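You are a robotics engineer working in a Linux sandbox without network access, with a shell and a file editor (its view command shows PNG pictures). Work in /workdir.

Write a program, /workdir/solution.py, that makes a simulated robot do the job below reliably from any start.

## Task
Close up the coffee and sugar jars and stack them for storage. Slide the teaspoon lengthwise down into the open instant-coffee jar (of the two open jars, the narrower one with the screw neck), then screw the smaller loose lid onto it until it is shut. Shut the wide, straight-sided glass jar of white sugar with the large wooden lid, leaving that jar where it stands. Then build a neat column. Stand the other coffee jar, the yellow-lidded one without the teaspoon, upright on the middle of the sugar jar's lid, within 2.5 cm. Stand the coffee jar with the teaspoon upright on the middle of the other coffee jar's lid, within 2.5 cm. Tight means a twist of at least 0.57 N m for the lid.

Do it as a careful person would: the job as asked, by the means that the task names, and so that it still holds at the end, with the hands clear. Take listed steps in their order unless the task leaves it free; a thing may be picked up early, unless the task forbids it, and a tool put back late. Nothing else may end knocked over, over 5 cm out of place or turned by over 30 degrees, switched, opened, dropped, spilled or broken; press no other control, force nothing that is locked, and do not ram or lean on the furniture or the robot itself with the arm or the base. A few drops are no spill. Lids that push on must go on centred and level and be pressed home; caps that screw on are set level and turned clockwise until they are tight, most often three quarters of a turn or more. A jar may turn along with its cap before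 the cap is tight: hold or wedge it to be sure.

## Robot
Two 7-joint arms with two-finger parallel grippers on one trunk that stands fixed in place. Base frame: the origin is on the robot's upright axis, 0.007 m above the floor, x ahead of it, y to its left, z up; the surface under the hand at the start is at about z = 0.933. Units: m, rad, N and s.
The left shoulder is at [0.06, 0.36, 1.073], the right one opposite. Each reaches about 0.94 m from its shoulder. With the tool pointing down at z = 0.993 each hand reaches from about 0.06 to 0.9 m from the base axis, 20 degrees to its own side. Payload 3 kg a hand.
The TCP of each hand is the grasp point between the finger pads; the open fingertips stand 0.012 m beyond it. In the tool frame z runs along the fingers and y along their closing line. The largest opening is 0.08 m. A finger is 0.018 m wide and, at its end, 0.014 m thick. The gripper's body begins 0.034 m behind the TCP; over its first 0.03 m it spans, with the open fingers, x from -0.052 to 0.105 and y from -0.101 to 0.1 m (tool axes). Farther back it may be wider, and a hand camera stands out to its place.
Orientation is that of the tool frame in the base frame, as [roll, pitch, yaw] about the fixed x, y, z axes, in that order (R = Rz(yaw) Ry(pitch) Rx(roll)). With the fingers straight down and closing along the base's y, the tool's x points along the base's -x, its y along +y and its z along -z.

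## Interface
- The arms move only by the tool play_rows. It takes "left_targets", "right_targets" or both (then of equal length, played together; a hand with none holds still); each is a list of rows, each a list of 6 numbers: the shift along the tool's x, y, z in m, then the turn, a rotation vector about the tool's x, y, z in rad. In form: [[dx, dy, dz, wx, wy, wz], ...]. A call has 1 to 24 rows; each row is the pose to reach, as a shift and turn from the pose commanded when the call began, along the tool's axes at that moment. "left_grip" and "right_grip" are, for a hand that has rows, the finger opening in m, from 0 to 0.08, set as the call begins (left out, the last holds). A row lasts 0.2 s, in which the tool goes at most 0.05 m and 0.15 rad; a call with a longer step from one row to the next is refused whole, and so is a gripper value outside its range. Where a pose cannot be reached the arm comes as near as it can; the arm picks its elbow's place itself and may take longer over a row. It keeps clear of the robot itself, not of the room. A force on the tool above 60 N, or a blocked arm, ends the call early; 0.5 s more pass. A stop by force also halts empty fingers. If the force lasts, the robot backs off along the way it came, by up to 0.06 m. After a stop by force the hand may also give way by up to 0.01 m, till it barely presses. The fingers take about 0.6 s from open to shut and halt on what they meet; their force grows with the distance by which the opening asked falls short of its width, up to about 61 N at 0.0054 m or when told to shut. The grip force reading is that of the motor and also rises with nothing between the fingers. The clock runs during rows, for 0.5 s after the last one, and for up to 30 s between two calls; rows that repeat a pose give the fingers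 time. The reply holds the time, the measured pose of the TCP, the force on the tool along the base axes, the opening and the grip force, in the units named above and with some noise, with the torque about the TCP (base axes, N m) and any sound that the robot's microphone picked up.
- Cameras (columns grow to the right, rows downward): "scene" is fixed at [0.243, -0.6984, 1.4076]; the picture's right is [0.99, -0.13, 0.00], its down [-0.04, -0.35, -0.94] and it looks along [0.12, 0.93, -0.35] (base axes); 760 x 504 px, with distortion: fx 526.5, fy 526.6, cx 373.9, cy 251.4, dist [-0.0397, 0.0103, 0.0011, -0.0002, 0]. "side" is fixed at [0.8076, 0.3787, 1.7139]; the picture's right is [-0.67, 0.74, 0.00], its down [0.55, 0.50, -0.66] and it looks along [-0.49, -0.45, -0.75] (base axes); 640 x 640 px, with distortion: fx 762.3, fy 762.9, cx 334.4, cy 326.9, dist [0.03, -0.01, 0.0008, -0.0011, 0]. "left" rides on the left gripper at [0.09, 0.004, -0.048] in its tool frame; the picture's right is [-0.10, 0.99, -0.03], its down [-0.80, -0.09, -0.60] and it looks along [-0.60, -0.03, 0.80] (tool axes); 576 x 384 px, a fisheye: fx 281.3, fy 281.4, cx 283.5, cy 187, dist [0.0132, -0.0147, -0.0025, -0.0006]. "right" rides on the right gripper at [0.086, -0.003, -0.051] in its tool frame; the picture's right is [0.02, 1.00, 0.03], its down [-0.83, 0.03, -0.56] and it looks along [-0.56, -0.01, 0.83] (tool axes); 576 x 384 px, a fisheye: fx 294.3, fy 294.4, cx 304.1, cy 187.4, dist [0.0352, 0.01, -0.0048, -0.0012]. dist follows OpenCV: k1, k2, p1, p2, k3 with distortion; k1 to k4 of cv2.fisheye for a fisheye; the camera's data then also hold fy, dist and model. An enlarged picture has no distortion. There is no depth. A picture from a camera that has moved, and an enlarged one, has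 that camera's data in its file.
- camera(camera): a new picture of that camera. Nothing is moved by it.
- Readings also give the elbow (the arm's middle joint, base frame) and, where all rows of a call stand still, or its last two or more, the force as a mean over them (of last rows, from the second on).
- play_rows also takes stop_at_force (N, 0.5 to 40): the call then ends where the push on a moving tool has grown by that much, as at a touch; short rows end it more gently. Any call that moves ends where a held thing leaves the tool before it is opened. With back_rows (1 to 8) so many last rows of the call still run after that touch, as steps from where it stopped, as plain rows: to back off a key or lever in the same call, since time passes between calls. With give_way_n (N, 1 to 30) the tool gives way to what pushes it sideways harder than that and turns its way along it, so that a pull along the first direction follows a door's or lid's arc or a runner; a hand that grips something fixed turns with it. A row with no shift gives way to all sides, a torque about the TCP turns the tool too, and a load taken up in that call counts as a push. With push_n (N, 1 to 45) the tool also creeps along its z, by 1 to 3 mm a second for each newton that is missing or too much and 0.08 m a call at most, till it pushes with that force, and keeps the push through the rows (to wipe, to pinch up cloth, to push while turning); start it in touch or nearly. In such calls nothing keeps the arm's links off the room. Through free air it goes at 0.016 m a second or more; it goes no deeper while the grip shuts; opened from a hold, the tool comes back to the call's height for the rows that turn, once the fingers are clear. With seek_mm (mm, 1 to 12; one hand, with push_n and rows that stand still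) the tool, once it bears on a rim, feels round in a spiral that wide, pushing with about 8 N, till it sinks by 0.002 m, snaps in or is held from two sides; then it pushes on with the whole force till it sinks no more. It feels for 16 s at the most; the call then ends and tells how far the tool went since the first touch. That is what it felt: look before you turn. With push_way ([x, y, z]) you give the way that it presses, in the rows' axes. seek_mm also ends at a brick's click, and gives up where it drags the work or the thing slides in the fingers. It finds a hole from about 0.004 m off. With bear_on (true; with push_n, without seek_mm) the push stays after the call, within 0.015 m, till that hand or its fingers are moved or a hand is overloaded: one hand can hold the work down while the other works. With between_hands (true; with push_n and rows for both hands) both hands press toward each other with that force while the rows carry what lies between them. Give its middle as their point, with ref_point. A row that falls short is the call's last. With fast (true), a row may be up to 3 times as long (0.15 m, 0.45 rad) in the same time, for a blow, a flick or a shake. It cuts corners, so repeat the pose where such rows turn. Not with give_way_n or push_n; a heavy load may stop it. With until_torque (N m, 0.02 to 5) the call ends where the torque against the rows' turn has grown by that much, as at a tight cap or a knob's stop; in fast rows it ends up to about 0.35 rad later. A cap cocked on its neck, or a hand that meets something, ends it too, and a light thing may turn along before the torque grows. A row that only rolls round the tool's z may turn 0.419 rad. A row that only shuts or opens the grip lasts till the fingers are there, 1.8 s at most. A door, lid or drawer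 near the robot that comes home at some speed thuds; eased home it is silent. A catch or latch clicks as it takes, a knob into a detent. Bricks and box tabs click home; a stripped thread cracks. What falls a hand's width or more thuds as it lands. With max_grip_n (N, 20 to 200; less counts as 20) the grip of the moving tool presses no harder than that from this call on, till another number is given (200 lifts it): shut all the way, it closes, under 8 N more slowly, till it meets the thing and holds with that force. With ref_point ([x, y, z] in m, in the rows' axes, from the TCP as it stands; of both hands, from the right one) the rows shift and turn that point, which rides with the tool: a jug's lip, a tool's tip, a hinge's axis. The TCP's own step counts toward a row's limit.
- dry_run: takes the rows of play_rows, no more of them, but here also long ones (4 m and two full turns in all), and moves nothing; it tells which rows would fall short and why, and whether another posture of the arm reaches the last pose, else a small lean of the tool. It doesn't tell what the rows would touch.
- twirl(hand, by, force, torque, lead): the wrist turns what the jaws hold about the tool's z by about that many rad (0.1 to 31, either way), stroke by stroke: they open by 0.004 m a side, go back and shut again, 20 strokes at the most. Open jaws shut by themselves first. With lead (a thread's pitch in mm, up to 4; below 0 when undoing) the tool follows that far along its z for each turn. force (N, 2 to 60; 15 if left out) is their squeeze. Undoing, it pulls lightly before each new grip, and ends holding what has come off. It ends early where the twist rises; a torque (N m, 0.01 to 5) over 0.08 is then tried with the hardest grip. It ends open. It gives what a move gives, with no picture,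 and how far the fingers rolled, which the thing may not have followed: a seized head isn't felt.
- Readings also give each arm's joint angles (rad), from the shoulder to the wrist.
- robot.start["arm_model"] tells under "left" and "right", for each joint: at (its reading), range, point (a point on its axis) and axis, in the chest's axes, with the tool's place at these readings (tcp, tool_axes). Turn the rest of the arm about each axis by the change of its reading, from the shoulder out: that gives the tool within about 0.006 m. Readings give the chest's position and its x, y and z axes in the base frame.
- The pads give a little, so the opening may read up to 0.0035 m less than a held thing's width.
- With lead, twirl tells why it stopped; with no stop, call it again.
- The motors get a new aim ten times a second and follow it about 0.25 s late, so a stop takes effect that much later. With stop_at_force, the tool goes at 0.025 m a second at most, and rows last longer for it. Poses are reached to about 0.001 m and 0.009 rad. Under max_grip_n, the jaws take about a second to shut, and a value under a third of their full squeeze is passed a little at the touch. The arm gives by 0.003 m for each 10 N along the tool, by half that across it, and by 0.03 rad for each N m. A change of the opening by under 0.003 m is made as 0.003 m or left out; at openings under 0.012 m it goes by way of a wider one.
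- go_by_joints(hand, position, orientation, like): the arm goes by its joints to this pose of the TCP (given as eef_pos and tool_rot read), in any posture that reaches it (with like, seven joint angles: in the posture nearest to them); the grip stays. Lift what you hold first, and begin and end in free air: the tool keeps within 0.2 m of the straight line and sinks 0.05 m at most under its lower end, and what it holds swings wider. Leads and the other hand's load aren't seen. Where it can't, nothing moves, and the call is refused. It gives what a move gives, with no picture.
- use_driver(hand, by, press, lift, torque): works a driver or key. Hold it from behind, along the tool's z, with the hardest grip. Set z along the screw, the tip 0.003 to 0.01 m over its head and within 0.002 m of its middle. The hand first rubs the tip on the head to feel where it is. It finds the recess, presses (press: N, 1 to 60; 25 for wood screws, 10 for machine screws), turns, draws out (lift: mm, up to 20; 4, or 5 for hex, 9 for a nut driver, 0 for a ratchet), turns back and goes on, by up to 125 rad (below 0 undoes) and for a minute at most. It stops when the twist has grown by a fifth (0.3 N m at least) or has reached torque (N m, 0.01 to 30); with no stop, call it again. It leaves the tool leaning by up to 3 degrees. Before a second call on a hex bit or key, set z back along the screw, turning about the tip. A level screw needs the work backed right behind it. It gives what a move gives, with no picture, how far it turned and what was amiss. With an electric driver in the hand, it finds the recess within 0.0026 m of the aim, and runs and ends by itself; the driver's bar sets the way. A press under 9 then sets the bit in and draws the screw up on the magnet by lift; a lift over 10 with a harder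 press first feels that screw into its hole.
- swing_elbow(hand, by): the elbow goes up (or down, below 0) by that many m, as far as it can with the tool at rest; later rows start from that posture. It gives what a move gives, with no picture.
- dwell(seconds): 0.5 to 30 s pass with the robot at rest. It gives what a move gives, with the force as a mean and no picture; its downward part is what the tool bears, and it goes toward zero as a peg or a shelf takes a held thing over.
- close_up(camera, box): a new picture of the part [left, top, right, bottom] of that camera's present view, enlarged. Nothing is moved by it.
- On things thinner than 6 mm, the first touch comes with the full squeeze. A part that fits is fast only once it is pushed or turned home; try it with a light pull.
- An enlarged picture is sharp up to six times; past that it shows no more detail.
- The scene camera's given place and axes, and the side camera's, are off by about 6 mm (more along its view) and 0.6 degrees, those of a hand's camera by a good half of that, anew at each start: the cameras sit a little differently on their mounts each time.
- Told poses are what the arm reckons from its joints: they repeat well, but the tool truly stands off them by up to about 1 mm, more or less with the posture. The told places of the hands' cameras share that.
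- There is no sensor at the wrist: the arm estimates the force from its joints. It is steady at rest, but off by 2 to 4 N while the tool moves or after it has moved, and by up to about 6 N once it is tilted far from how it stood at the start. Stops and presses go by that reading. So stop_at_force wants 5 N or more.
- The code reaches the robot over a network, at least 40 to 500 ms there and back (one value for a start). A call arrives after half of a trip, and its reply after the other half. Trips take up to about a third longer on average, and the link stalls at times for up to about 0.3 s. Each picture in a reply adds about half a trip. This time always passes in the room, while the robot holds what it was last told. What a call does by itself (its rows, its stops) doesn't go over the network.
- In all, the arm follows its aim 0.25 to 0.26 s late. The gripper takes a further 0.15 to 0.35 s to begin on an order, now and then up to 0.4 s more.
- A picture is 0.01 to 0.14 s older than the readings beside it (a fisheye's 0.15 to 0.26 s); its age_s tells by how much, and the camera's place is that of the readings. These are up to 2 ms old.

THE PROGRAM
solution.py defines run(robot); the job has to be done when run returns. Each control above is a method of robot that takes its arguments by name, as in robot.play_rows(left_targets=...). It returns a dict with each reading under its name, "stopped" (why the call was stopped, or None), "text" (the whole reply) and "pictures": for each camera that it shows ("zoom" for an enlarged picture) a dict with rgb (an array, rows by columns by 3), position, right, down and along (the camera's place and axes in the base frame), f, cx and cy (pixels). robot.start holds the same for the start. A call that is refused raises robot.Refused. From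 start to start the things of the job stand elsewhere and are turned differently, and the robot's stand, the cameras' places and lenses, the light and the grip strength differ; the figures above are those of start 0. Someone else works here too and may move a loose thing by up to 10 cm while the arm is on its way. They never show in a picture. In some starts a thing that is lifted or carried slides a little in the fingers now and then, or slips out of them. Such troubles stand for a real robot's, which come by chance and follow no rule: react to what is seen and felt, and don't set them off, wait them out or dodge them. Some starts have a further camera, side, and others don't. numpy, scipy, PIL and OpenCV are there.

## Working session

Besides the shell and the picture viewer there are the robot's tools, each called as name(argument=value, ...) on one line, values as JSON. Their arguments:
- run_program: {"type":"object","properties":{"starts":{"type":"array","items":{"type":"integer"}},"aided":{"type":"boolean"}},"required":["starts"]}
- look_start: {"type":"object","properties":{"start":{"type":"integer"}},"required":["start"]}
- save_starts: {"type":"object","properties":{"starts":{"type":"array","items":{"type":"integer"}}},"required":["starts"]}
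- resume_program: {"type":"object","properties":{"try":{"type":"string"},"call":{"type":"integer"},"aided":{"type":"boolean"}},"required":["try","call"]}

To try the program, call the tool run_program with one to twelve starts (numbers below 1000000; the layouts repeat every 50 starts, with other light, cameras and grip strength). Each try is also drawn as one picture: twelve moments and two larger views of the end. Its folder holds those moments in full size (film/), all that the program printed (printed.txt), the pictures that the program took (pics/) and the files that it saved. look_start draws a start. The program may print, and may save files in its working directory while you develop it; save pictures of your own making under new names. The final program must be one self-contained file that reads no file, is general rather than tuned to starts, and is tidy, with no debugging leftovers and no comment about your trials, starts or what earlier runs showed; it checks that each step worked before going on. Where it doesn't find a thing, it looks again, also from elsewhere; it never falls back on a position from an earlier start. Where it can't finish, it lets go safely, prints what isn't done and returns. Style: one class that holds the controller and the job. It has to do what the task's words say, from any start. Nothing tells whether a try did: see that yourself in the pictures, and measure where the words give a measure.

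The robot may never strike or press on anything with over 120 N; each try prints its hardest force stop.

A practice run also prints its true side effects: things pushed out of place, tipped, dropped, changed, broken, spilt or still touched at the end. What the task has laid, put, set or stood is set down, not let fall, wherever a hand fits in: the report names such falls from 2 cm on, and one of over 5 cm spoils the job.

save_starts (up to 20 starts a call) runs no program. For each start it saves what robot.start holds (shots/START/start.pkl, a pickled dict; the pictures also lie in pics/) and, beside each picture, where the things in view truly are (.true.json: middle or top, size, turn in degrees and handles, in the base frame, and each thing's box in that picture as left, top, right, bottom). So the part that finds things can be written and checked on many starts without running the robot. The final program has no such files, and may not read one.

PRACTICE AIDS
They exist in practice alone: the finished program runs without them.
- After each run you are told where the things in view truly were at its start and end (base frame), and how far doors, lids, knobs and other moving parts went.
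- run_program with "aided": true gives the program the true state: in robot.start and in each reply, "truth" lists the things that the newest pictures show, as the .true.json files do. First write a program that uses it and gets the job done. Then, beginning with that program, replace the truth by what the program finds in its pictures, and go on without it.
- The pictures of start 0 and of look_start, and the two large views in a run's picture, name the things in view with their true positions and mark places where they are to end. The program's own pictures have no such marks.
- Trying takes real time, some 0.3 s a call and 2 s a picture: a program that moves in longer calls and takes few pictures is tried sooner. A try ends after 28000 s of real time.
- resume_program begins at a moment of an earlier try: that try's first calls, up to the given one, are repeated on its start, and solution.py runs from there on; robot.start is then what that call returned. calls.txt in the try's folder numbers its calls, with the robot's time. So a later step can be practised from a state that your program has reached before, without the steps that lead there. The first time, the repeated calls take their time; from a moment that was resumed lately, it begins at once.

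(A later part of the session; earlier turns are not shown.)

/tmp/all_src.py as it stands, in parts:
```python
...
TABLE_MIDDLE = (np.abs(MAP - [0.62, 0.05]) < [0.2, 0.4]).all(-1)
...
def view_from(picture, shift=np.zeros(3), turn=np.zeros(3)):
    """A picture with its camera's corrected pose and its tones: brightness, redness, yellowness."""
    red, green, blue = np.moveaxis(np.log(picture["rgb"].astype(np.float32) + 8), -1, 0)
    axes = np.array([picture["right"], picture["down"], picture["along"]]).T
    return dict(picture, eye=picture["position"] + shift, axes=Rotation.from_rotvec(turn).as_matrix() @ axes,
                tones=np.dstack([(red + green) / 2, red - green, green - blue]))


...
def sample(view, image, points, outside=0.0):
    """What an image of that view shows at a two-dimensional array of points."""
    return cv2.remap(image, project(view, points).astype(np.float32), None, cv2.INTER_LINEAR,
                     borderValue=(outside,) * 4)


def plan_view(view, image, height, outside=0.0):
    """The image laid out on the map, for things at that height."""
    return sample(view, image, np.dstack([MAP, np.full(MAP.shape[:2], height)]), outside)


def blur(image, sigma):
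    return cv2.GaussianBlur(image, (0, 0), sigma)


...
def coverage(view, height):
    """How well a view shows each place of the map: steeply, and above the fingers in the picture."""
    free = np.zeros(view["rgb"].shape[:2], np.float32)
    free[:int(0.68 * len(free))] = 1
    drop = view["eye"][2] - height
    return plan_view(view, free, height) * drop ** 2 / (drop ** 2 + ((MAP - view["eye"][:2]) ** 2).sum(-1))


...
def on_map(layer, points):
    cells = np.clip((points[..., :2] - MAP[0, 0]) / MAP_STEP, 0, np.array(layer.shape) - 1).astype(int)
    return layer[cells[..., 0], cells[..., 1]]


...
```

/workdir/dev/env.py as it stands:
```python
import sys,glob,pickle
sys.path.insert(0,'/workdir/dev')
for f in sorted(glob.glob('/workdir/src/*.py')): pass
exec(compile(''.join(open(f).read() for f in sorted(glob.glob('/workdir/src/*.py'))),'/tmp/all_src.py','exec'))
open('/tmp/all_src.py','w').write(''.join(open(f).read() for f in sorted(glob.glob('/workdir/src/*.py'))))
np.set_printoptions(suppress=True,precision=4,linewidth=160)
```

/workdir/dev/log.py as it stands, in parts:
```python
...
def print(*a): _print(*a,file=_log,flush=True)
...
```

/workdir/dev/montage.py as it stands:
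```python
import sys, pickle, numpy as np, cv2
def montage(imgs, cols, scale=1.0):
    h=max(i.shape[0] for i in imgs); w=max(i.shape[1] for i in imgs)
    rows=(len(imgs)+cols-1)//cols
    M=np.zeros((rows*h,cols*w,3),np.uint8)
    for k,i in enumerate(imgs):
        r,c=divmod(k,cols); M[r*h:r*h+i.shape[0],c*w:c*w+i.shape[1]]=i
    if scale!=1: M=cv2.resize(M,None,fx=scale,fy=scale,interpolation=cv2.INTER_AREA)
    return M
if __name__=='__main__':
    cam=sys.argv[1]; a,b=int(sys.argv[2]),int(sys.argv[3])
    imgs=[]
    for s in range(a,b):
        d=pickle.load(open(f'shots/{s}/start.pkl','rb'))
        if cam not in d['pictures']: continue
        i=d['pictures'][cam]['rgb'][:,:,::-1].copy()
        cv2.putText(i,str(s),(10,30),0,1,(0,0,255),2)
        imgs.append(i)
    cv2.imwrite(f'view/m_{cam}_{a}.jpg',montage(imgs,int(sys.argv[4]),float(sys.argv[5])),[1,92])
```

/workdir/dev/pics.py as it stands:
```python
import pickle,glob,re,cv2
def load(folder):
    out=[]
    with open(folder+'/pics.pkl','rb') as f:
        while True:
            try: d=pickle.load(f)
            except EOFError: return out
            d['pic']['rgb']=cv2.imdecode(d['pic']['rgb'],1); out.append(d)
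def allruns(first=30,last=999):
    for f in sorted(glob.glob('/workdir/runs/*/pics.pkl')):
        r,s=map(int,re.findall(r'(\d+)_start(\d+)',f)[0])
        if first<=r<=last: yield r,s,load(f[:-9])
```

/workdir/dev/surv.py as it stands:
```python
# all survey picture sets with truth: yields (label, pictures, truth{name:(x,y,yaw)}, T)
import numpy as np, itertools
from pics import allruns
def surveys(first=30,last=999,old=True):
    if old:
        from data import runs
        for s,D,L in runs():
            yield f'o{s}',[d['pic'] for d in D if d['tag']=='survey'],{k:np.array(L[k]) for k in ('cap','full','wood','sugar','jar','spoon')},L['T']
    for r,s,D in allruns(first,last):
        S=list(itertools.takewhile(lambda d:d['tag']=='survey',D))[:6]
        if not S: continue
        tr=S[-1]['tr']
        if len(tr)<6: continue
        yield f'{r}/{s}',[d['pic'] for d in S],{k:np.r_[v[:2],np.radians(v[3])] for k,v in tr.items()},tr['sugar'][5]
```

run_program(starts=[11,12,13,14,15,16,17,19], aided=true)

```text
start 11: the program ran to its end; ended at 373 s after 195 calls; force stops 0; side effects: none; picture: runs/036_start11/film.png
truly, at the start (base frame, m): teaspoon middle [0.537, -0.001, 0.946], turned -28.0 degrees; coffee jar top [0.612, 0.175, 0.943], turned -125.0 degrees; coffee jar middle [0.612, 0.175, 1.021], turned -125.0 degrees; glass storage jar middle [0.697, -0.255, 1.021], turned 123.0 degrees; coffee jar middle [0.801, 0.097, 1.021], turned -91.0 degrees; lid middle [0.597, -0.122, 0.952], turned -79.0 degrees; lid middle [0.801, 0.097, 1.093], turned -91.0 degrees
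truly, at the end (base frame, m): teaspoon middle [0.617, 0.175, 1.007], turned -40.0 degrees; coffee jar top [0.613, 0.175, 0.943], turned 135.0 degrees; coffee jar middle [0.613, 0.175, 1.021], turned 135.0 degrees; glass storage jar middle [0.697, -0.255, 1.021], turned 123.0 degrees; coffee jar middle [0.801, 0.097, 1.021], turned -91.0 degrees; lid middle [0.597, -0.122, 0.952], turned -79.0 degrees; lid middle [0.801, 0.097, 1.093], turned -91.0 degrees; lid middle [0.613, 0.175, 1.093], turned -168.0 degrees
truly, parts that move: spray bottle trigger turns from 0 (shut) to 20 (open) degrees: -0 at the start, -0 to -0 on the way, -0 at the end
Trouble 159 while shutting the sugar jar: no clear way to reach the wooden lid
Trouble 173 while shutting the sugar jar: no clear way to reach the wooden lid
Trouble 189 while shutting the sugar jar: no clear way to reach the wooden lid
Trouble 191 while shutting the sugar jar: no clear way to park an arm
Trouble 193 while shutting the sugar jar: no clear way to park an arm
Not done: shutting the sugar jar; standing the full coffee jar on the sugar jar; standing the jar with the teaspoon on top

start 12: the program ran to its end; ended at 811 s after 440 calls; force stops 0; side effects: none; picture: runs/036_start12/film.png
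truly, at the start (base frame, m): teaspoon middle [0.308, 0.223, 0.957], turned 46.0 degrees; coffee jar top [0.429, 0.162, 0.954], turned -85.0 degrees; coffee jar middle [0.429, 0.162, 1.031], turned -85.0 degrees; glass storage jar middle [0.503, -0.127, 1.032], turned -81.0 degrees; coffee jar middle [0.558, 0.134, 1.031], turned 67.0 degrees; lid middle [0.341, -0.099, 0.962], turned -86.0 degrees; lid middle [0.558, 0.134, 1.103], turned 67.0 degrees; lid middle [0.503, 0.281, 0.963], turned -86.0 degrees
truly, at the end (base frame, m): teaspoon middle [0.506, -0.124, 1.363], turned 48.0 degrees; coffee jar top [0.503, -0.126, 1.299], turned -100.0 degrees; coffee jar middle [0.503, -0.126, 1.377], turned -100.0 degrees; glass storage jar middle [0.503, -0.127, 1.032], turned -81.0 degrees; coffee jar middle [0.504, -0.126, 1.21], turned 66.0 degrees; lid middle [0.503, -0.127, 1.116], turned -87.0 degrees; lid middle [0.504, -0.126, 1.282], turned 66.0 degrees; lid middle [0.503, -0.126, 1.449], turned 98.0 degrees; enamel mug middle [0.434, -0.43, 0.99], turned -88.0 degrees
truly, parts that move: spray bottle trigger turns from 0 (shut) to 20 (open) degrees: -0 at the start, -0 to -0 on the way, -0 at the end
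  moved 30 spoon [-40.  38.   0.] yaw 0 tilt 13 hands [0.52, 0.07]
  there? 32 spoon False [   4.1   -8.5 3227.3] q 0.05 true err 40.1 -37.7 10.6 yaw 0.4
  survey 62 6 wo 0.41/0.07 ca 0.57/0.14 fu 0.46/0.03 su 0.45/0.23 ja 0.17/0.04 sp 0.55/0.18 []
  there? 74 spoon False [-4.4 -6.4  0. ] q 0.32 true err -0.5 0.5 10.9 yaw 1.4
  there? 87 spoon False [ -2.9  -5.1 -38.6] q 0.41 true err -0.7 0.7 10.6 yaw 3.2
  there? 100 spoon False [ -2.7  -4.7 -32.9] q 0.40 true err -0.8 0.7 10.5 yaw 3.0
  there? 117 spoon False [-6.  -7.3 -7.1] q 0.31 true err -0.7 0.8 10.5 yaw 1.4
  there? 130 spoon False [ -3.2  -5.2 -35.7] q 0.41 true err -0.7 0.8 10.5 yaw 3.1
Trouble 130 while putting the teaspoon into the coffee jar: the teaspoon does not stay where it was seen
  there? 299 wood False [ 1.1 -5.   0. ] q 0.38 true err -0.3 0.9 1.8
   425 heard: pop
The job is done.

start 13: the program ran to its end; ended at 685 s after 302 calls; force stops 0; side effects: none; picture: runs/036_start13/film.png
truly, at the start (base frame, m): teaspoon middle [0.495, 0.128, 0.947], turned -141.0 degrees; coffee jar top [0.637, 0.04, 0.944], turned -56.0 degrees; coffee jar middle [0.637, 0.04, 1.021], turned -56.0 degrees; glass storage jar middle [0.734, -0.232, 1.022], turned 46.0 degrees; coffee jar middle [0.687, -0.084, 1.021], turned -149.0 degrees; lid middle [0.515, -0.241, 0.953], turned -88.0 degrees; lid middle [0.687, -0.084, 1.093], turned -149.0 degrees
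truly, at the end (base frame, m): teaspoon middle [0.736, -0.226, 1.353], turned 83.0 degrees; coffee jar top [0.735, -0.229, 1.29], turned -124.0 degrees; coffee jar middle [0.735, -0.229, 1.367], turned -124.0 degrees; glass storage jar middle [0.733, -0.232, 1.022], turned 46.0 degrees; coffee jar middle [0.735, -0.23, 1.201], turned -149.0 degrees; lid middle [0.734, -0.232, 1.107], turned -86.0 degrees; lid middle [0.735, -0.23, 1.273], turned -149.0 degrees
truly, parts that move: spray bottle trigger turns from 0 (shut) to 20 (open) degrees: -0 at the start, -0 to -0 on the way, -0 at the end
The job is done.

start 14: the program ran to its end; ended at 940 s after 492 calls; force stops 0; side effects: none; picture: runs/036_start14/film.png
truly, at the start (base frame, m): teaspoon middle [0.291, 0.05, 0.941], turned -140.0 degrees; coffee jar top [0.387, 0.195, 0.938], turned -20.0 degrees; coffee jar middle [0.387, 0.195, 1.016], turned -20.0 degrees; glass storage jar middle [0.534, -0.143, 1.016], turned 44.0 degrees; coffee jar middle [0.545, 0.028, 1.016], turned -149.0 degrees; lid middle [0.317, -0.173, 0.947], turned -83.0 degrees; lid middle [0.545, 0.028, 1.088], turned -149.0 degrees; spray bottle trigger middle [0.764, -0.455, 1.159], turned to -0.0 degrees (shut 0.0, open 20.0); saucer middle [0.522, -0.328, 0.945], turned -68.0 degrees
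truly, at the end (base frame, m): teaspoon middle [0.538, -0.144, 1.347], turned -10.0 degrees; coffee jar top [0.534, -0.141, 1.284], turned -97.0 degrees; coffee jar middle [0.534, -0.141, 1.362], turned -97.0 degrees; glass storage jar middle [0.534, -0.143, 1.016], turned 44.0 degrees; coffee jar middle [0.535, -0.143, 1.195], turned -149.0 degrees; lid middle [0.534, -0.143, 1.101], turned -82.0 degrees; lid middle [0.535, -0.143, 1.267], turned -149.0 degrees; lid middle [0.534, -0.141, 1.434], turned 74.0 degrees; enamel mug middle [0.324, -0.499, 0.974], turned -57.0 degrees
truly, parts that move: spray bottle trigger turns from 0 (shut) to 20 (open) degrees: -0 at the start, -0 to -0 on the way, -0 at the end
  drag 339 [ 0.36 -0.3 ]
The job is done.

start 15: the program ran to its end; ended at 675 s after 314 calls; force stops 0; side effects: none; picture: runs/036_start15/film.png
truly, at the start (base frame, m): teaspoon middle [0.352, -0.031, 0.94], turned -40.0 degrees; coffee jar top [0.348, 0.096, 0.937], turned 25.0 degrees; coffee jar middle [0.348, 0.096, 1.014], turned 25.0 degrees; glass storage jar middle [0.465, -0.219, 1.015], turned 23.0 degrees; coffee jar middle [0.561, -0.047, 1.014], turned 108.0 degrees; lid middle [0.31, -0.186, 0.945], turned -96.0 degrees; lid middle [0.561, -0.047, 1.086], turned 108.0 degrees; lid middle [0.551, 0.159, 0.946], turned -96.0 degrees
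truly, at the end (base frame, m): teaspoon middle [0.35, 0.096, 1.0], turned -52.0 degrees; coffee jar top [0.347, 0.098, 0.937], turned -54.0 degrees; coffee jar middle [0.347, 0.098, 1.014], turned -54.0 degrees; glass storage jar middle [0.465, -0.219, 1.015], turned 23.0 degrees; coffee jar middle [0.561, -0.047, 1.014], turned 108.0 degrees; lid middle [0.31, -0.186, 0.945], turned -96.0 degrees; lid middle [0.561, -0.047, 1.086], turned 108.0 degrees; enamel mug middle [0.367, -0.607, 0.973], turned -73.0 degrees
truly, parts that move: spray bottle trigger turns from 0 (shut) to 20 (open) degrees: -0 at the start, -0 to -0 on the way, -0 at the end
  drag 165 [0.6  0.32]
  drag 171 [0.58 0.26]
  drag 177 [0.64 0.24]
Trouble 183 while shutting the sugar jar: no clear way to reach the wooden lid
  drag 198 [0.6  0.32]
  drag 204 [0.58 0.26]
  drag 210 [0.64 0.24]
Trouble 216 while shutting the sugar jar: no clear way to reach the wooden lid
  drag 230 [0.6  0.32]
  drag 236 [0.58 0.26]
  drag 242 [0.64 0.24]
Trouble 248 while shutting the sugar jar: no clear way to reach the wooden lid
  drag 262 [0.6  0.32]
  drag 268 [0.58 0.26]
  drag 274 [0.64 0.24]
Trouble 280 while shutting the sugar jar: no clear way to reach the wooden lid
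  drag 296 [0.6  0.32]
  drag 303 [0.58 0.26]
Trouble 310 while shutting the sugar jar: no clear way to reach the wooden lid
Not done: shutting the sugar jar; standing the full coffee jar on the sugar jar; standing the jar with the teaspoon on top

start 16: the program ran to its end; ended at 692 s after 345 calls; force stops 0; side effects: none; picture: runs/036_start16/film.png
truly, at the start (base frame, m): teaspoon middle [0.365, -0.001, 0.938], turned -127.0 degrees; coffee jar top [0.268, 0.132, 0.935], turned 160.0 degrees; coffee jar middle [0.268, 0.132, 1.013], turned 160.0 degrees; glass storage jar middle [0.439, -0.289, 1.013], turned 34.0 degrees; coffee jar middle [0.548, 0.077, 1.013], turned -130.0 degrees; lid middle [0.314, -0.171, 0.944], turned -87.0 degrees; lid middle [0.548, 0.077, 1.085], turned -130.0 degrees; spray bottle trigger middle [0.786, -0.425, 1.156], turned to -0.0 degrees (shut 0.0, open 20.0); saucer middle [0.644, -0.372, 0.942], turned -52.0 degrees
truly, at the end (base frame, m): teaspoon middle [0.365, -0.001, 0.938], turned -127.0 degrees; coffee jar top [0.268, 0.132, 0.935], turned 160.0 degrees; coffee jar middle [0.268, 0.132, 1.013], turned 160.0 degrees; glass storage jar middle [0.439, -0.289, 1.013], turned 34.0 degrees; coffee jar middle [0.548, 0.077, 1.013], turned -130.0 degrees; lid middle [0.314, -0.171, 0.944], turned -87.0 degrees; lid middle [0.548, 0.077, 1.085], turned -130.0 degrees
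truly, parts that move: spray bottle trigger turns from 0 (shut) to 20 (open) degrees: -0 at the start, -0 to -0 on the way, -0 at the end
  survey 21 6 wo 0.04/0.03 ca 0.02/0.01 fu 0.01/0.00 fufa 0.07/0.02 su 0.46/0.14 ja 0.13/0.07 sp 0.90/0.18 ['wood', 'cap', 'full']
  survey 45 6 wo 0.05/0.03 ca 0.04/0.02 fu 0.01/0.01 fufa 0.03/0.01 su 0.39/0.19 ja 0.05/0.05 sp 0.86/0.19 ['wood', 'cap', 'full']
  survey 67 6 wo 0.05/0.04 ca 0.04/0.02 fu 0.01/0.00 fufa 0.33/0.13 su 0.16/0.08 ja 0.11/0.07 sp 0.96/0.25 ['wood', 'cap']
Trouble 67 while finding the things: not in sight: wooden lid, screw cap
  survey 92 6 wo 0.04/0.03 ca 0.01/0.01 fu 0.01/0.00 fufa 0.06/0.01 su 0.46/0.14 ja 0.13/0.07 sp 0.92/0.19 ['wood', 'cap', 'full']
  survey 114 6 wo 0.05/0.03 ca 0.04/0.02 fu 0.01/0.01 fufa 0.04/0.01 su 0.39/0.20 ja 0.05/0.05 sp 0.85/0.19 ['wood', 'cap', 'full']
Trouble 138 while finding the things: not in sight: wooden lid, screw cap, full coffee jar
Trouble 207 while finding the things: not in sight: wooden lid, screw cap, full coffee jar
Trouble 274 while finding the things: not in sight: wooden lid, screw cap, full coffee jar
Trouble 342 while finding the things: not in sight: wooden lid, screw cap, full coffee jar
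Not done: finding the things; putting the teaspoon into the coffee jar; setting the cap on that jar; screwing the cap down; tightening the cap; shutting the sugar jar; standing the full coffee jar on the sugar jar; standing the jar with the teaspoon on top

start 17: the program ran to its end; ended at 711 s after 389 calls; force stops 0; side effects: none; picture: runs/036_start17/film.png
truly, at the start (base frame, m): teaspoon middle [0.316, 0.011, 0.943], turned 130.0 degrees; coffee jar top [0.351, 0.25, 0.939], turned -71.0 degrees; coffee jar middle [0.351, 0.25, 1.017], turned -71.0 degrees; glass storage jar middle [0.542, -0.14, 1.017], turned -101.0 degrees; coffee jar middle [0.579, 0.0, 1.017], turned 69.0 degrees; lid middle [0.329, -0.168, 0.948], turned -92.0 degrees; lid middle [0.579, 0.0, 1.089], turned 69.0 degrees
truly, at the end (base frame, m): teaspoon middle [0.538, -0.133, 1.348], turned 44.0 degrees; coffee jar top [0.536, -0.136, 1.285], turned -108.0 degrees; coffee jar middle [0.536, -0.136, 1.363], turned -108.0 degrees; glass storage jar middle [0.542, -0.14, 1.017], turned -101.0 degrees; coffee jar middle [0.541, -0.139, 1.196], turned 69.0 degrees; lid middle [0.542, -0.14, 1.102], turned -91.0 degrees; lid middle [0.541, -0.139, 1.268], turned 69.0 degrees; lid middle [0.536, -0.136, 1.435], turned 45.0 degrees; enamel mug middle [0.313, -0.559, 0.975], turned -133.0 degrees; spray bottle trigger middle [0.728, -0.52, 1.161], turned to -0.0 degrees (shut 0.0, open 20.0)
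truly, parts that move: spray bottle trigger turns from 0 (shut) to 20 (open) degrees: -0 at the start, -0 to -0 on the way, -0 at the end
The job is done.

start 19: the program ran to its end; ended at 732 s after 318 calls; force stops 0; side effects: none; picture: runs/036_start19/film.png
truly, at the start (base frame, m): teaspoon middle [0.217, 0.053, 0.95], turned -108.0 degrees; coffee jar top [0.312, 0.201, 0.947], turned 135.0 degrees; coffee jar middle [0.312, 0.201, 1.025], turned 135.0 degrees; glass storage jar middle [0.335, -0.334, 1.025], turned -104.0 degrees; coffee jar middle [0.491, -0.043, 1.025], turned -78.0 degrees; lid middle [0.284, -0.193, 0.956], turned -92.0 degrees; lid middle [0.491, -0.043, 1.097], turned -78.0 degrees; spray bottle trigger middle [0.719, -0.489, 1.168], turned to -0.0 degrees (shut 0.0, open 20.0)
truly, at the end (base frame, m): teaspoon middle [0.33, -0.334, 1.358], turned -113.0 degrees; coffee jar top [0.333, -0.331, 1.295], turned 10.0 degrees; coffee jar middle [0.333, -0.331, 1.372], turned 10.0 degrees; glass storage jar middle [0.335, -0.334, 1.025], turned -104.0 degrees; coffee jar middle [0.335, -0.334, 1.206], turned -79.0 degrees; lid middle [0.335, -0.333, 1.111], turned -94.0 degrees; lid middle [0.335, -0.334, 1.278], turned -79.0 degrees; lid middle [0.333, -0.331, 1.444], turned -160.0 degrees
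truly, parts that move: spray bottle trigger turns from 0 (shut) to 20 (open) degrees: -0 at the start, -0 to -0 on the way, -0 at the end
  drag 161 [ 0.28 -0.06]
   305 heard: pop
The job is done.
```

```bash
cd /workdir && cat > dev/t_col.py <<'EOF'
exec(open('/workdir/dev/env.py').read())
from surv import surveys
from montage import montage
ims=[]
for lab,P,tr,T in surveys():
    V=[view_from(p) for p in P]; out=[]
    for k,hh in(('cap',0.025),('wood',0.024)):
        p=np.r_[tr[k][:2],T+hh]; v=max(V,key=lambda v:on_map(coverage(v,T+hh),p))
        t=blur(v['tones'],1.5); u=np.nanmedian(plan_view(v,t,T,np.nan)[TABLE_MIDDLE],0)
        c=sample(v,t,p[None,None])[0,0]
        out.append(' '.join('%5.2f'%x for x in c-u))
    print('%6s'%lab,' | '.join(out),'| table',' '.join('%5.2f'%x for x in u))
    if lab=='36/16': ims+=[V[1]['rgb'][:,:,::-1],V[5]['rgb'][:,:,::-1]]
cv2.imwrite('view/a.jpg',montage(ims,2))
EOF
python3 dev/t_col.py
```

```text
    o0  0.08  0.18  1.37 | -0.13  0.17  0.14 | table  4.72  0.10  0.56
    o1  0.21  0.32  1.63 |  0.15  0.26  0.36 | table  4.66  0.19  0.37
    o3 -0.08  0.28  1.53 | -0.10  0.23  0.34 | table  4.95  0.09  0.34
    o5 -0.06  0.11  1.28 | -0.07  0.12  0.41 | table  4.64  0.24  0.71
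    o7  0.24  0.16  1.30 |  0.01  0.12  0.28 | table  4.81  0.18  0.43
    o9  0.21  0.13  1.31 | -0.14  0.14  0.42 | table  4.82  0.19  0.23
   o10  0.33  0.14  0.86 |  0.13  0.12  0.22 | table  4.82  0.20  0.42
   o11  0.25  0.20  0.92 | -0.01  0.23  0.36 | table  4.75  0.08  0.63
   o13  0.26  0.11  0.88 |  0.11  0.15  0.19 | table  4.66  0.16  0.56
   o18  0.09  0.31  0.77 | -0.06  0.30  0.07 | table  4.63  0.13  0.50
   o20  0.10  0.19  2.18 | -0.00  0.19  0.50 | table  4.95  0.06  0.43
   o24  0.17  0.23  0.97 | -0.37  0.28  0.37 | table  4.79  0.06  0.47
   o29  0.22  0.20  1.02 |  0.03  0.20  0.34 | table  4.90  0.03  0.38
   o35  0.01  0.18  0.66 | -0.12  0.17 -0.02 | table  4.86  0.14  0.69
 30/11  0.10  0.21  1.42 | -0.05  0.23  0.32 | table  4.81  0.08  0.64
 30/18  0.05  0.32  0.79 | -0.16  0.29  0.05 | table  4.83  0.13  0.50
 30/35  0.06  0.16  0.52 | -0.12  0.17 -0.02 | table  4.87  0.15  0.69
  31/0  0.01  0.17  1.76 | -0.11  0.16  0.10 | table  4.74  0.10  0.56
 31/18  0.05  0.32  0.80 | -0.16  0.29  0.05 | table  4.83  0.13  0.50
  31/4  0.13  0.22  2.14 |  0.07  0.20  0.43 | table  5.11  0.08  0.57
  31/6  0.32  0.25  0.76 |  0.16  0.28  0.11 | table  5.01  0.05  0.59
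 32/10  0.26  0.14  0.80 |  0.14  0.11  0.21 | table  4.96  0.20  0.41
  32/4  0.13  0.22  2.14 |  0.07  0.20  0.43 | table  5.12  0.08  0.56
  32/6  0.32  0.25  0.76 |  0.16  0.28  0.11 | table  5.05  0.05  0.59
  32/7  0.19  0.15  1.41 |  0.02  0.11  0.25 | table  4.87  0.18  0.43
  32/8  0.08  0.23  1.19 |  0.01  0.23  0.13 | table  4.81  0.15  0.39
  32/9  0.20  0.13  1.59 | -0.02  0.15  0.39 | table  4.77  0.19  0.23
  35/0  0.01  0.17  1.78 | -0.12  0.15  0.10 | table  4.79  0.10  0.56
 35/10  0.26  0.14  0.80 |  0.15  0.11  0.22 | table  4.96  0.20  0.41
 36/11  0.10  0.21  1.41 | -0.05  0.23  0.32 | table  4.81  0.08  0.64
 36/12  0.14  0.07  0.85 |  0.03  0.09  0.08 | table  5.02  0.19  0.53
 36/13  0.24  0.12  0.94 |  0.10  0.13  0.16 | table  4.77  0.18  0.59
 36/14  0.11  0.10  1.06 |  0.05  0.13  0.19 | table  4.83  0.08  0.50
 36/15  0.12  0.19  0.95 | -0.15  0.17  0.28 | table  4.81  0.15  0.40
 36/16  0.20 -0.01  0.92 |  0.02 -0.01  0.34 | table  4.98  0.14  0.23
 36/17 -0.10  0.12  2.17 | -0.12  0.14  0.38 | table  4.69  0.12  0.24
 36/19  0.30  0.11  2.06 |  0.08  0.11  0.46 | table  4.75  0.23  0.25
```

View /workdir/view/a.jpg

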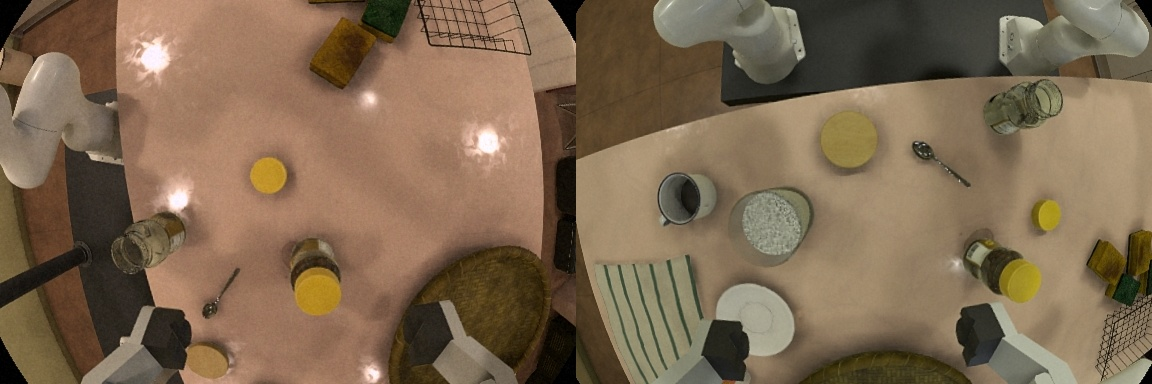

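```bash
cd /workdir && wc -l src/*.py dev/*.py && cat src/a_head.py src/b_arm.py
```

```text
   143 src/a_head.py
   104 src/b_arm.py
   201 src/c_vision.py
   307 src/d_motion.py
   179 src/e_look.py
   489 src/f_job.py
     4 src/g_run.py
    27 dev/aided.py
    56 dev/base.py
     7 dev/data.py
     9 dev/ed.py
     6 dev/env.py
    71 dev/fake.py
    15 dev/kin.py
    22 dev/layouts.py
    73 dev/log.py
    19 dev/meas.py
    19 dev/montage.py
    20 dev/p1.py
    25 dev/p2.py
    36 dev/p3.py
    43 dev/p4.py
    58 dev/p5.py
    72 dev/p6.py
    12 dev/pics.py
    34 dev/plan1.py
    15 dev/r1.py
    15 dev/r2.py
    11 dev/r3.py
    10 dev/r4.py
    23 dev/r5.py
    14 dev/r6.py
     5 dev/r7.py
     6 dev/r8.py
     8 dev/res.py
    49 dev/seeing.py
     5 dev/show.py
    23 dev/stress.py
    25 dev/stress2.py
    14 dev/surv.py
    15 dev/t_coarse.py
    14 dev/t_col.py
    16 dev/t_fine.py
    60 dev/t_job.py
    21 dev/t_plan.py
    16 dev/t_spoon.py
    38 dev/t_spoon2.py
    16 dev/t_spoon3.py
    13 dev/v_cues.py
    14 dev/v_relief.py
    23 dev/v_sp3.py
    23 dev/v_spoon.py
     8 dev/v_surv.py
    12 dev/v_tags.py
    34 dev/why.py
  2597 total
"""Put the teaspoon into the open coffee jar, close both open jars and stack the three jars.

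A tool pose is (x, y, z, heading, tilt). The closing line of the fingers is always level;
heading is the compass direction of the hand's camera side, and a positive tilt leans the
fingers that way (camera side up).
"""
import contextlib
import itertools
import re
from functools import partial

import cv2
import numpy as np
from scipy.spatial.transform import Rotation

HANDS = ("left", "right")
OTHER = {"left": "right", "right": "left"}
SIDE = {"left": 1.0, "right": -1.0}
OPEN = 0.08
TIP_AHEAD, TIP_HALF_WIDTH = 0.012, 0.009
TABLE_GUESS = 0.94
CLEAR = 0.23  # least height over the table at which an empty hand moves about
WRIST_BEHIND, WRIST_ASIDE, EASY_REACH = 0.207, 0.088, 0.69
SHOULDER_LIMIT = 1.25
HOPELESS = 100.0  # cost of a move that cannot be made

# Nominal (radius, height) of the round things: the open coffee jar, its loose cap, the full
# coffee jar, the sugar jar and its wooden lid.
SIZES = {"jar": (0.04, 0.163), "cap": (0.0328, 0.026), "full": (0.04, 0.166),
         "sugar": (0.05, 0.164), "wood": (0.05, 0.025)}
NAMES = {"wood": "wooden lid", "cap": "screw cap", "full": "full coffee jar", "sugar": "sugar jar",
         "jar": "open coffee jar", "spoon": "teaspoon"}
# Where each estimated quantity begins in the covariance: camera mounts, table height, things.
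SLOT = {"left": 0, "right": 6, "table": 12, **{name: 13 + 3 * i for i, name in enumerate(NAMES)}}
# The part of each that shows a clear outline: radius, lower and upper height.
OUTLINES = {"jar": (0.0295, 0.162, 0.162), "cap": (0.0327, 0.0, 0.025), "full": (0.0327, 0.14, 0.165),
            "sugar": (0.05, 0.163, 0.163), "wood": (0.05, 0.011, 0.0235)}
# The teaspoon from the handle's end to the bowl's tip: place along it, half width, height when lying.
SPOON = np.array([(-70, 1.5, 2), (-66, 4.7, 2), (-15, 3.2, 7), (20, 2.1, 9), (23.5, 3, 9), (27, 8, 9), (33, 12, 10),
                  (44, 14.3, 11), (54, 13, 12), (63, 9.3, 13), (70, 3, 14)]) / 1000
SPOON_LENGTH = 0.14
# The same for a shut coffee jar on its side, from its foot to the top of its cap.
FALLEN = np.array([(-70, 40, 43), (-45, 40, 43), (-15, 37, 43), (20, 40, 43), (50, 31, 42), (57, 32.7, 42),
                   (83, 32.7, 42), (83, 26, 59), (83, 14, 69), (83, 1, 72)]) / 1000
PROFILES = {"spoon": SPOON, "fallen": FALLEN}
# Least scores of a thing's likeness in the survey, and of its outline.
LIKE_ENOUGH = {"wood": 0.15, "cap": 0.2, "full": 0.2, "sugar": 0.15, "jar": 0.04, "spoon": 0.15, "fallen": 0.15}
PLAIN_ENOUGH = {"wood": 0.35, "cap": 0.4, "full": 0.42, "sugar": 0.18, "jar": 0.33, "spoon": 0.24, "fallen": 0.2}
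LOADS = {"spoon": 0.11, "jar": 0.12, "full": 0.12}  # extra height that a held thing needs
CAP_HOLD = 0.012  # depth of the TCP under a cap's top: held higher up, a cap can catch on a pad
WAIST_BELOW = 0.086  # from there down to the waist of the shut jar
PITCH, STROKE, TIGHT = 0.004, 3.8, 0.9
LID_GAP, LID_SQUEEZE = 0.05, 0.008
FIRM_PUSH, MOST_PUSH = 25, 50

MAP_STEP = 0.003
MAP = np.dstack(np.meshgrid(np.arange(0.1, 1.0, MAP_STEP), np.arange(-0.6, 0.6, MAP_STEP), indexing="ij"))
TABLE_MIDDLE = (np.abs(MAP - [0.62, 0.05]) < [0.2, 0.4]).all(-1)
AROUND = MAP_STEP * (np.arange(-32, 33)[:, None] + 1j * np.arange(-32, 33))  # offsets on the map, as x + iy
# Where the survey looks down from: x, y and the heading that is preferred there.
VIEWPOINTS = ((0.38, 0.22, np.pi), (0.52, 0.26, np.pi / 2), (0.62, 0.08, np.pi / 2),
              (0.62, -0.1, -np.pi / 2), (0.52, -0.3, -np.pi / 2), (0.38, -0.18, np.pi))

HEADINGS, FINE_HEADINGS = (np.radians(np.arange(0, 360, step)) for step in (30, 12))
MEETING_PLACES = np.array([(0.45, 0.0), (0.42, 0.12), (0.42, -0.12), (0.54, 0.04)])
LID_TILTS = np.radians([(-18, -18), (-28, -28), (-10, -28), (-28, -10), (45, 45), (45, -28), (-28, 45)])
# Grips on the spoon: turn of the camera side from the bowl, tilt and price.
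SPOON_GRIPS = ((0, 0, 0), (0, -0.26, 0.1), (0, -0.5, 0.6), (0, 0.26, 0.8),
               (np.pi, 0.3, 1.0), (np.pi, 0.52, 0.5), (np.pi, 0.76, 1.0))
# Grips on a fallen jar's cap: turn of the camera side from the cap's top, and tilt.
RAISING_GRIPS = np.radians([(0, -15), (0, -28), (180, 45), (180, 58)])

# The hand and wrist as balls (x, y, z, radius) in the tool frame.
HAND_BALLS = np.array(
    [(0, y, -0.056, 0.025) for y in np.linspace(-0.081, 0.081, 7)]
    + [(0, y, -0.083, 0.031) for y in np.linspace(-0.074, 0.074, 5)]
    + [(-0.040, 0, -0.063, 0.023), (0.092, 0, -0.065, 0.022), (0.050, 0, -0.085, 0.014),
       (0, 0.07, -0.118, 0.030), (0, -0.07, -0.118, 0.030), (0, 0, -0.13, 0.048),
       (0, 0, -0.17, 0.048), (0, 0, -0.21, 0.052), (0, 0, -0.25, 0.046)])
MAST = (0.0, 0.0, 0.09, 2.0)
FINGERS, WRIST, LINKS = 4, 21, 25  # where fingers, hand and wrist end among an arm's balls


class Trouble(Exception):
    """A step did not work out."""


class Blocked(Trouble):
    """The arms have no clear way to do a move."""


def wrap(angle):
    return (angle + np.pi) % (2 * np.pi) - np.pi


def compass(angle):
    return np.stack([np.cos(angle), np.sin(angle)], -1)


def axes_of(pose):
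    """Tool axes (as matrix columns) of one pose or many."""
    pose = np.asarray(pose, float)
    c, s = np.cos(pose[..., 3]), np.sin(pose[..., 3])
    ct, st = np.cos(pose[..., 4]), np.sin(pose[..., 4])
    return np.stack([np.stack([ct * c, ct * s, st], -1), np.stack([s, -c, 0 * c], -1),
                     np.stack([st * c, st * s, -ct], -1)], -1)


def roll_pitch_yaw(axes):
    """Fixed-axis angles of a frame, sound also where its x axis is upright."""
    yaw = np.arctan2(axes[1, 0], axes[0, 0])
    rest = Rotation.from_euler("z", -yaw).as_matrix() @ axes
    return [float(np.arctan2(-rest[1, 2], rest[1, 1])), float(np.arctan2(-rest[2, 0], rest[0, 0])), float(yaw)]


def pose_at(point, heading, tilt, in_tool=(0, 0, 0)):
    """The pose that brings the tool-frame point in_tool to the given point."""
    pose = np.array([*point, heading, tilt], float)
    pose[:3] -= axes_of(pose) @ np.asarray(in_tool, float)
    return pose


def at_height(pose, z):
    return np.array([pose[0], pose[1], z, pose[3], pose[4]])


def raised(pose, dz):
    return at_height(pose, pose[2] + dz)


def stage(paths, key):
    return {hand: path[key] for hand, path in paths.items()}


def alike(pose, other):
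    change = np.subtract(pose, other)
    return np.linalg.norm(change[:3]) < 0.04 and np.linalg.norm(wrap(change[3:])) < 0.6


def backed(pose, distance):
    """The pose drawn back along its own fingers."""
    return pose_at(pose[:3], pose[3], pose[4], (0, 0, distance))


# ---------------------------------------------------------------- arm model

def arm_from(model, chest):
    axes = np.array(model["axis"], float)
    axes /= np.linalg.norm(axes, axis=1, keepdims=True)
    return {"at": np.array(model["at"]), "range": np.array(model["range"]), "axes": axes,
            "skew": np.array([np.cross(np.eye(3), axis) for axis in axes]),
            "points": np.array(model["point"]) + chest, "tcp": np.array(model["tcp"]) + chest,
            "tool": Rotation.from_matrix(np.array(model["tool_axes"]).T).as_matrix()}


def forward(arm, q):
    """TCP, tool axes, joint points and joint axes for each row of joint angles."""
    turn, shift = np.broadcast_to(np.eye(3), (len(q), 3, 3)), np.zeros((len(q), 3))
    points, axes = [], []
    for angle, point, axis, skew in zip((q - arm["at"]).T, arm["points"], arm["axes"], arm["skew"]):
        points.append(turn @ point + shift)
        axes.append(turn @ axis)
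        angle = angle[:, None, None]
        turn = turn @ (np.eye(3) + np.sin(angle) * skew + (1 - np.cos(angle)) * (skew @ skew))
        shift = points[-1] - turn @ point
    return turn @ arm["tcp"] + shift, turn @ arm["tool"], np.stack(points, 1), np.stack(axes, 1)


def inverse(arm, q, poses, rounds, relax=0.0):
    """Least-change joint angles for the poses, and the error that is left."""
    want = axes_of(poses)
    low, high = arm["range"].T
    for left in range(rounds, -1, -1):
        tcp, tool, points, axes = forward(arm, q)
        error = np.hstack([poses[:, :3] - tcp, 0.5 * np.cross(tool, want, axis=1).sum(2)])
        if not left:
            return q, np.linalg.norm(error * [1, 1, 1, 0.2, 0.2, 0.2], axis=1)
        jac_t = np.concatenate([np.cross(axes, tcp[:, None] - points), axes], 2)
        jac = jac_t.transpose(0, 2, 1)
        ease = -relax * ((2 * q - low - high) / (high - low))[..., None] ** 7
        step = (ease + jac_t @ np.linalg.solve(jac @ jac_t + 1e-4 * np.eye(6),
                                               error[..., None] - jac @ ease))[..., 0]
        step /= np.maximum(1, np.abs(step).max(1, keepdims=True) / 0.4)
        q = np.clip(q + step, low, high)


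def first_posture(arm, poses, swivel):
    """Elbow-up joint angles for the poses, with the elbow swung sideways by about swivel."""
    hand = np.sign(arm["axes"][0, 2])
    wrist = poses[:, :3] - 0.2 * axes_of(poses)[:, :, 2] - arm["points"][0]
    bearing = np.arctan2(wrist[:, 1], wrist[:, 0])
    q = np.tile([0, -0.1, 0, 1.7, 0, 1.6, 0], (len(poses), 1))
    q[:, 0], q[:, 2] = hand * bearing - swivel, swivel
    middle = arm["range"][6].mean()
    q[:, 6] = middle + wrap(hand * (bearing + np.pi - poses[:, 3]) - middle)
    q, _ = inverse(arm, np.clip(q, *arm["range"].T), poses, 14, relax=0.5)
    return inverse(arm, q, poses, 2)


def on_the_way(start, end, lift, share):
    """The posture at that share of the way from start to end, the shoulder lifting in between."""
    return start + share * (end - start) - lift * np.minimum(1, 2 - np.abs(4 * share - 2)) * np.eye(7)[1]


def arm_balls(arm, q, gap):
    """Centres and radii of balls that cover fingers (the first four), hand and arm."""
    tcp, tool, points, axes = forward(arm, q)
    fingers = [(0, s * (gap / 2 + out), z, r) for s in (1, -1)
               for out, z, r in ((0.006, 0.002, 0.011), (0.014, -0.022, 0.014))]
    local = np.vstack([fingers, HAND_BALLS])
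    shoulder, upper, elbow, wrist = points[:, 0], points[:, 2], points[:, 3], points[:, 4]
    fore = axes[:, 4] * np.sign(np.sum(axes[:, 4] * (wrist - elbow), 1, keepdims=True))
    links = [(shoulder + f * (upper - shoulder), 0.075) for f in (0.5, 0.8)]
    links += [(elbow, 0.10), (wrist, 0.06)]
    links += [(wrist - d * fore, 0.065) for d in (0.2, 0.27, 0.33)]
    links += [(wrist - d * fore + s * axes[:, 5], 0.055) for d in (0, 0.1) for s in (-0.06, 0.06)]
    centres = tcp[:, None] + local[:, :3] @ tool.transpose(0, 2, 1)
    return (np.concatenate([centres, np.stack([c for c, _ in links], 1)], 1),
            np.r_[local[:, 3], [r for _, r in links]])


def strain(arm, q):
    """How awkward postures are: near a joint's end, stretched, or with the shoulder's bulge toward the table."""
    spare = np.minimum(q - arm["range"][:, 0], np.r_[SHOULDER_LIMIT, arm["range"][1:, 1]] - q).min(1)
    return (np.maximum(0, 1 - spare / 0.35) ** 2 * 6 + HOPELESS * ((spare < 0.02) | (q[:, 3] < 0.62))
            + np.maximum(0, (0.95 - q[:, 3]) / 0.35) ** 2 * 3)


def post_clearance(centres, radii, posts):
    """Least distance of each set of balls from upright cylinders (x, y, radius, top)."""
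    least = np.full(len(centres), 1.0)
    for x, y, radius, top in posts:
        out = np.maximum(np.hypot(centres[..., 0] - x, centres[..., 1] - y) - radius, 0)
        least = np.minimum(least, (np.hypot(out, np.maximum(centres[..., 2] - top, 0)) - radii).min(1))
    return least


def ball_clearance(centres, radii, others, other_radii):
    """Least distance between each set of balls and another set."""
    apart = np.linalg.norm(centres[:, :, None] - others[:, None], axis=-1)
    return (apart - radii[:, None] - other_radii).min((1, 2))


def crowding(clearance, comfortable=0.04):
    """The cost of passing something at that distance."""
    return 10 * np.maximum(0, 1 - clearance / comfortable) ** 2 + HOPELESS * (clearance < 0.004)
```

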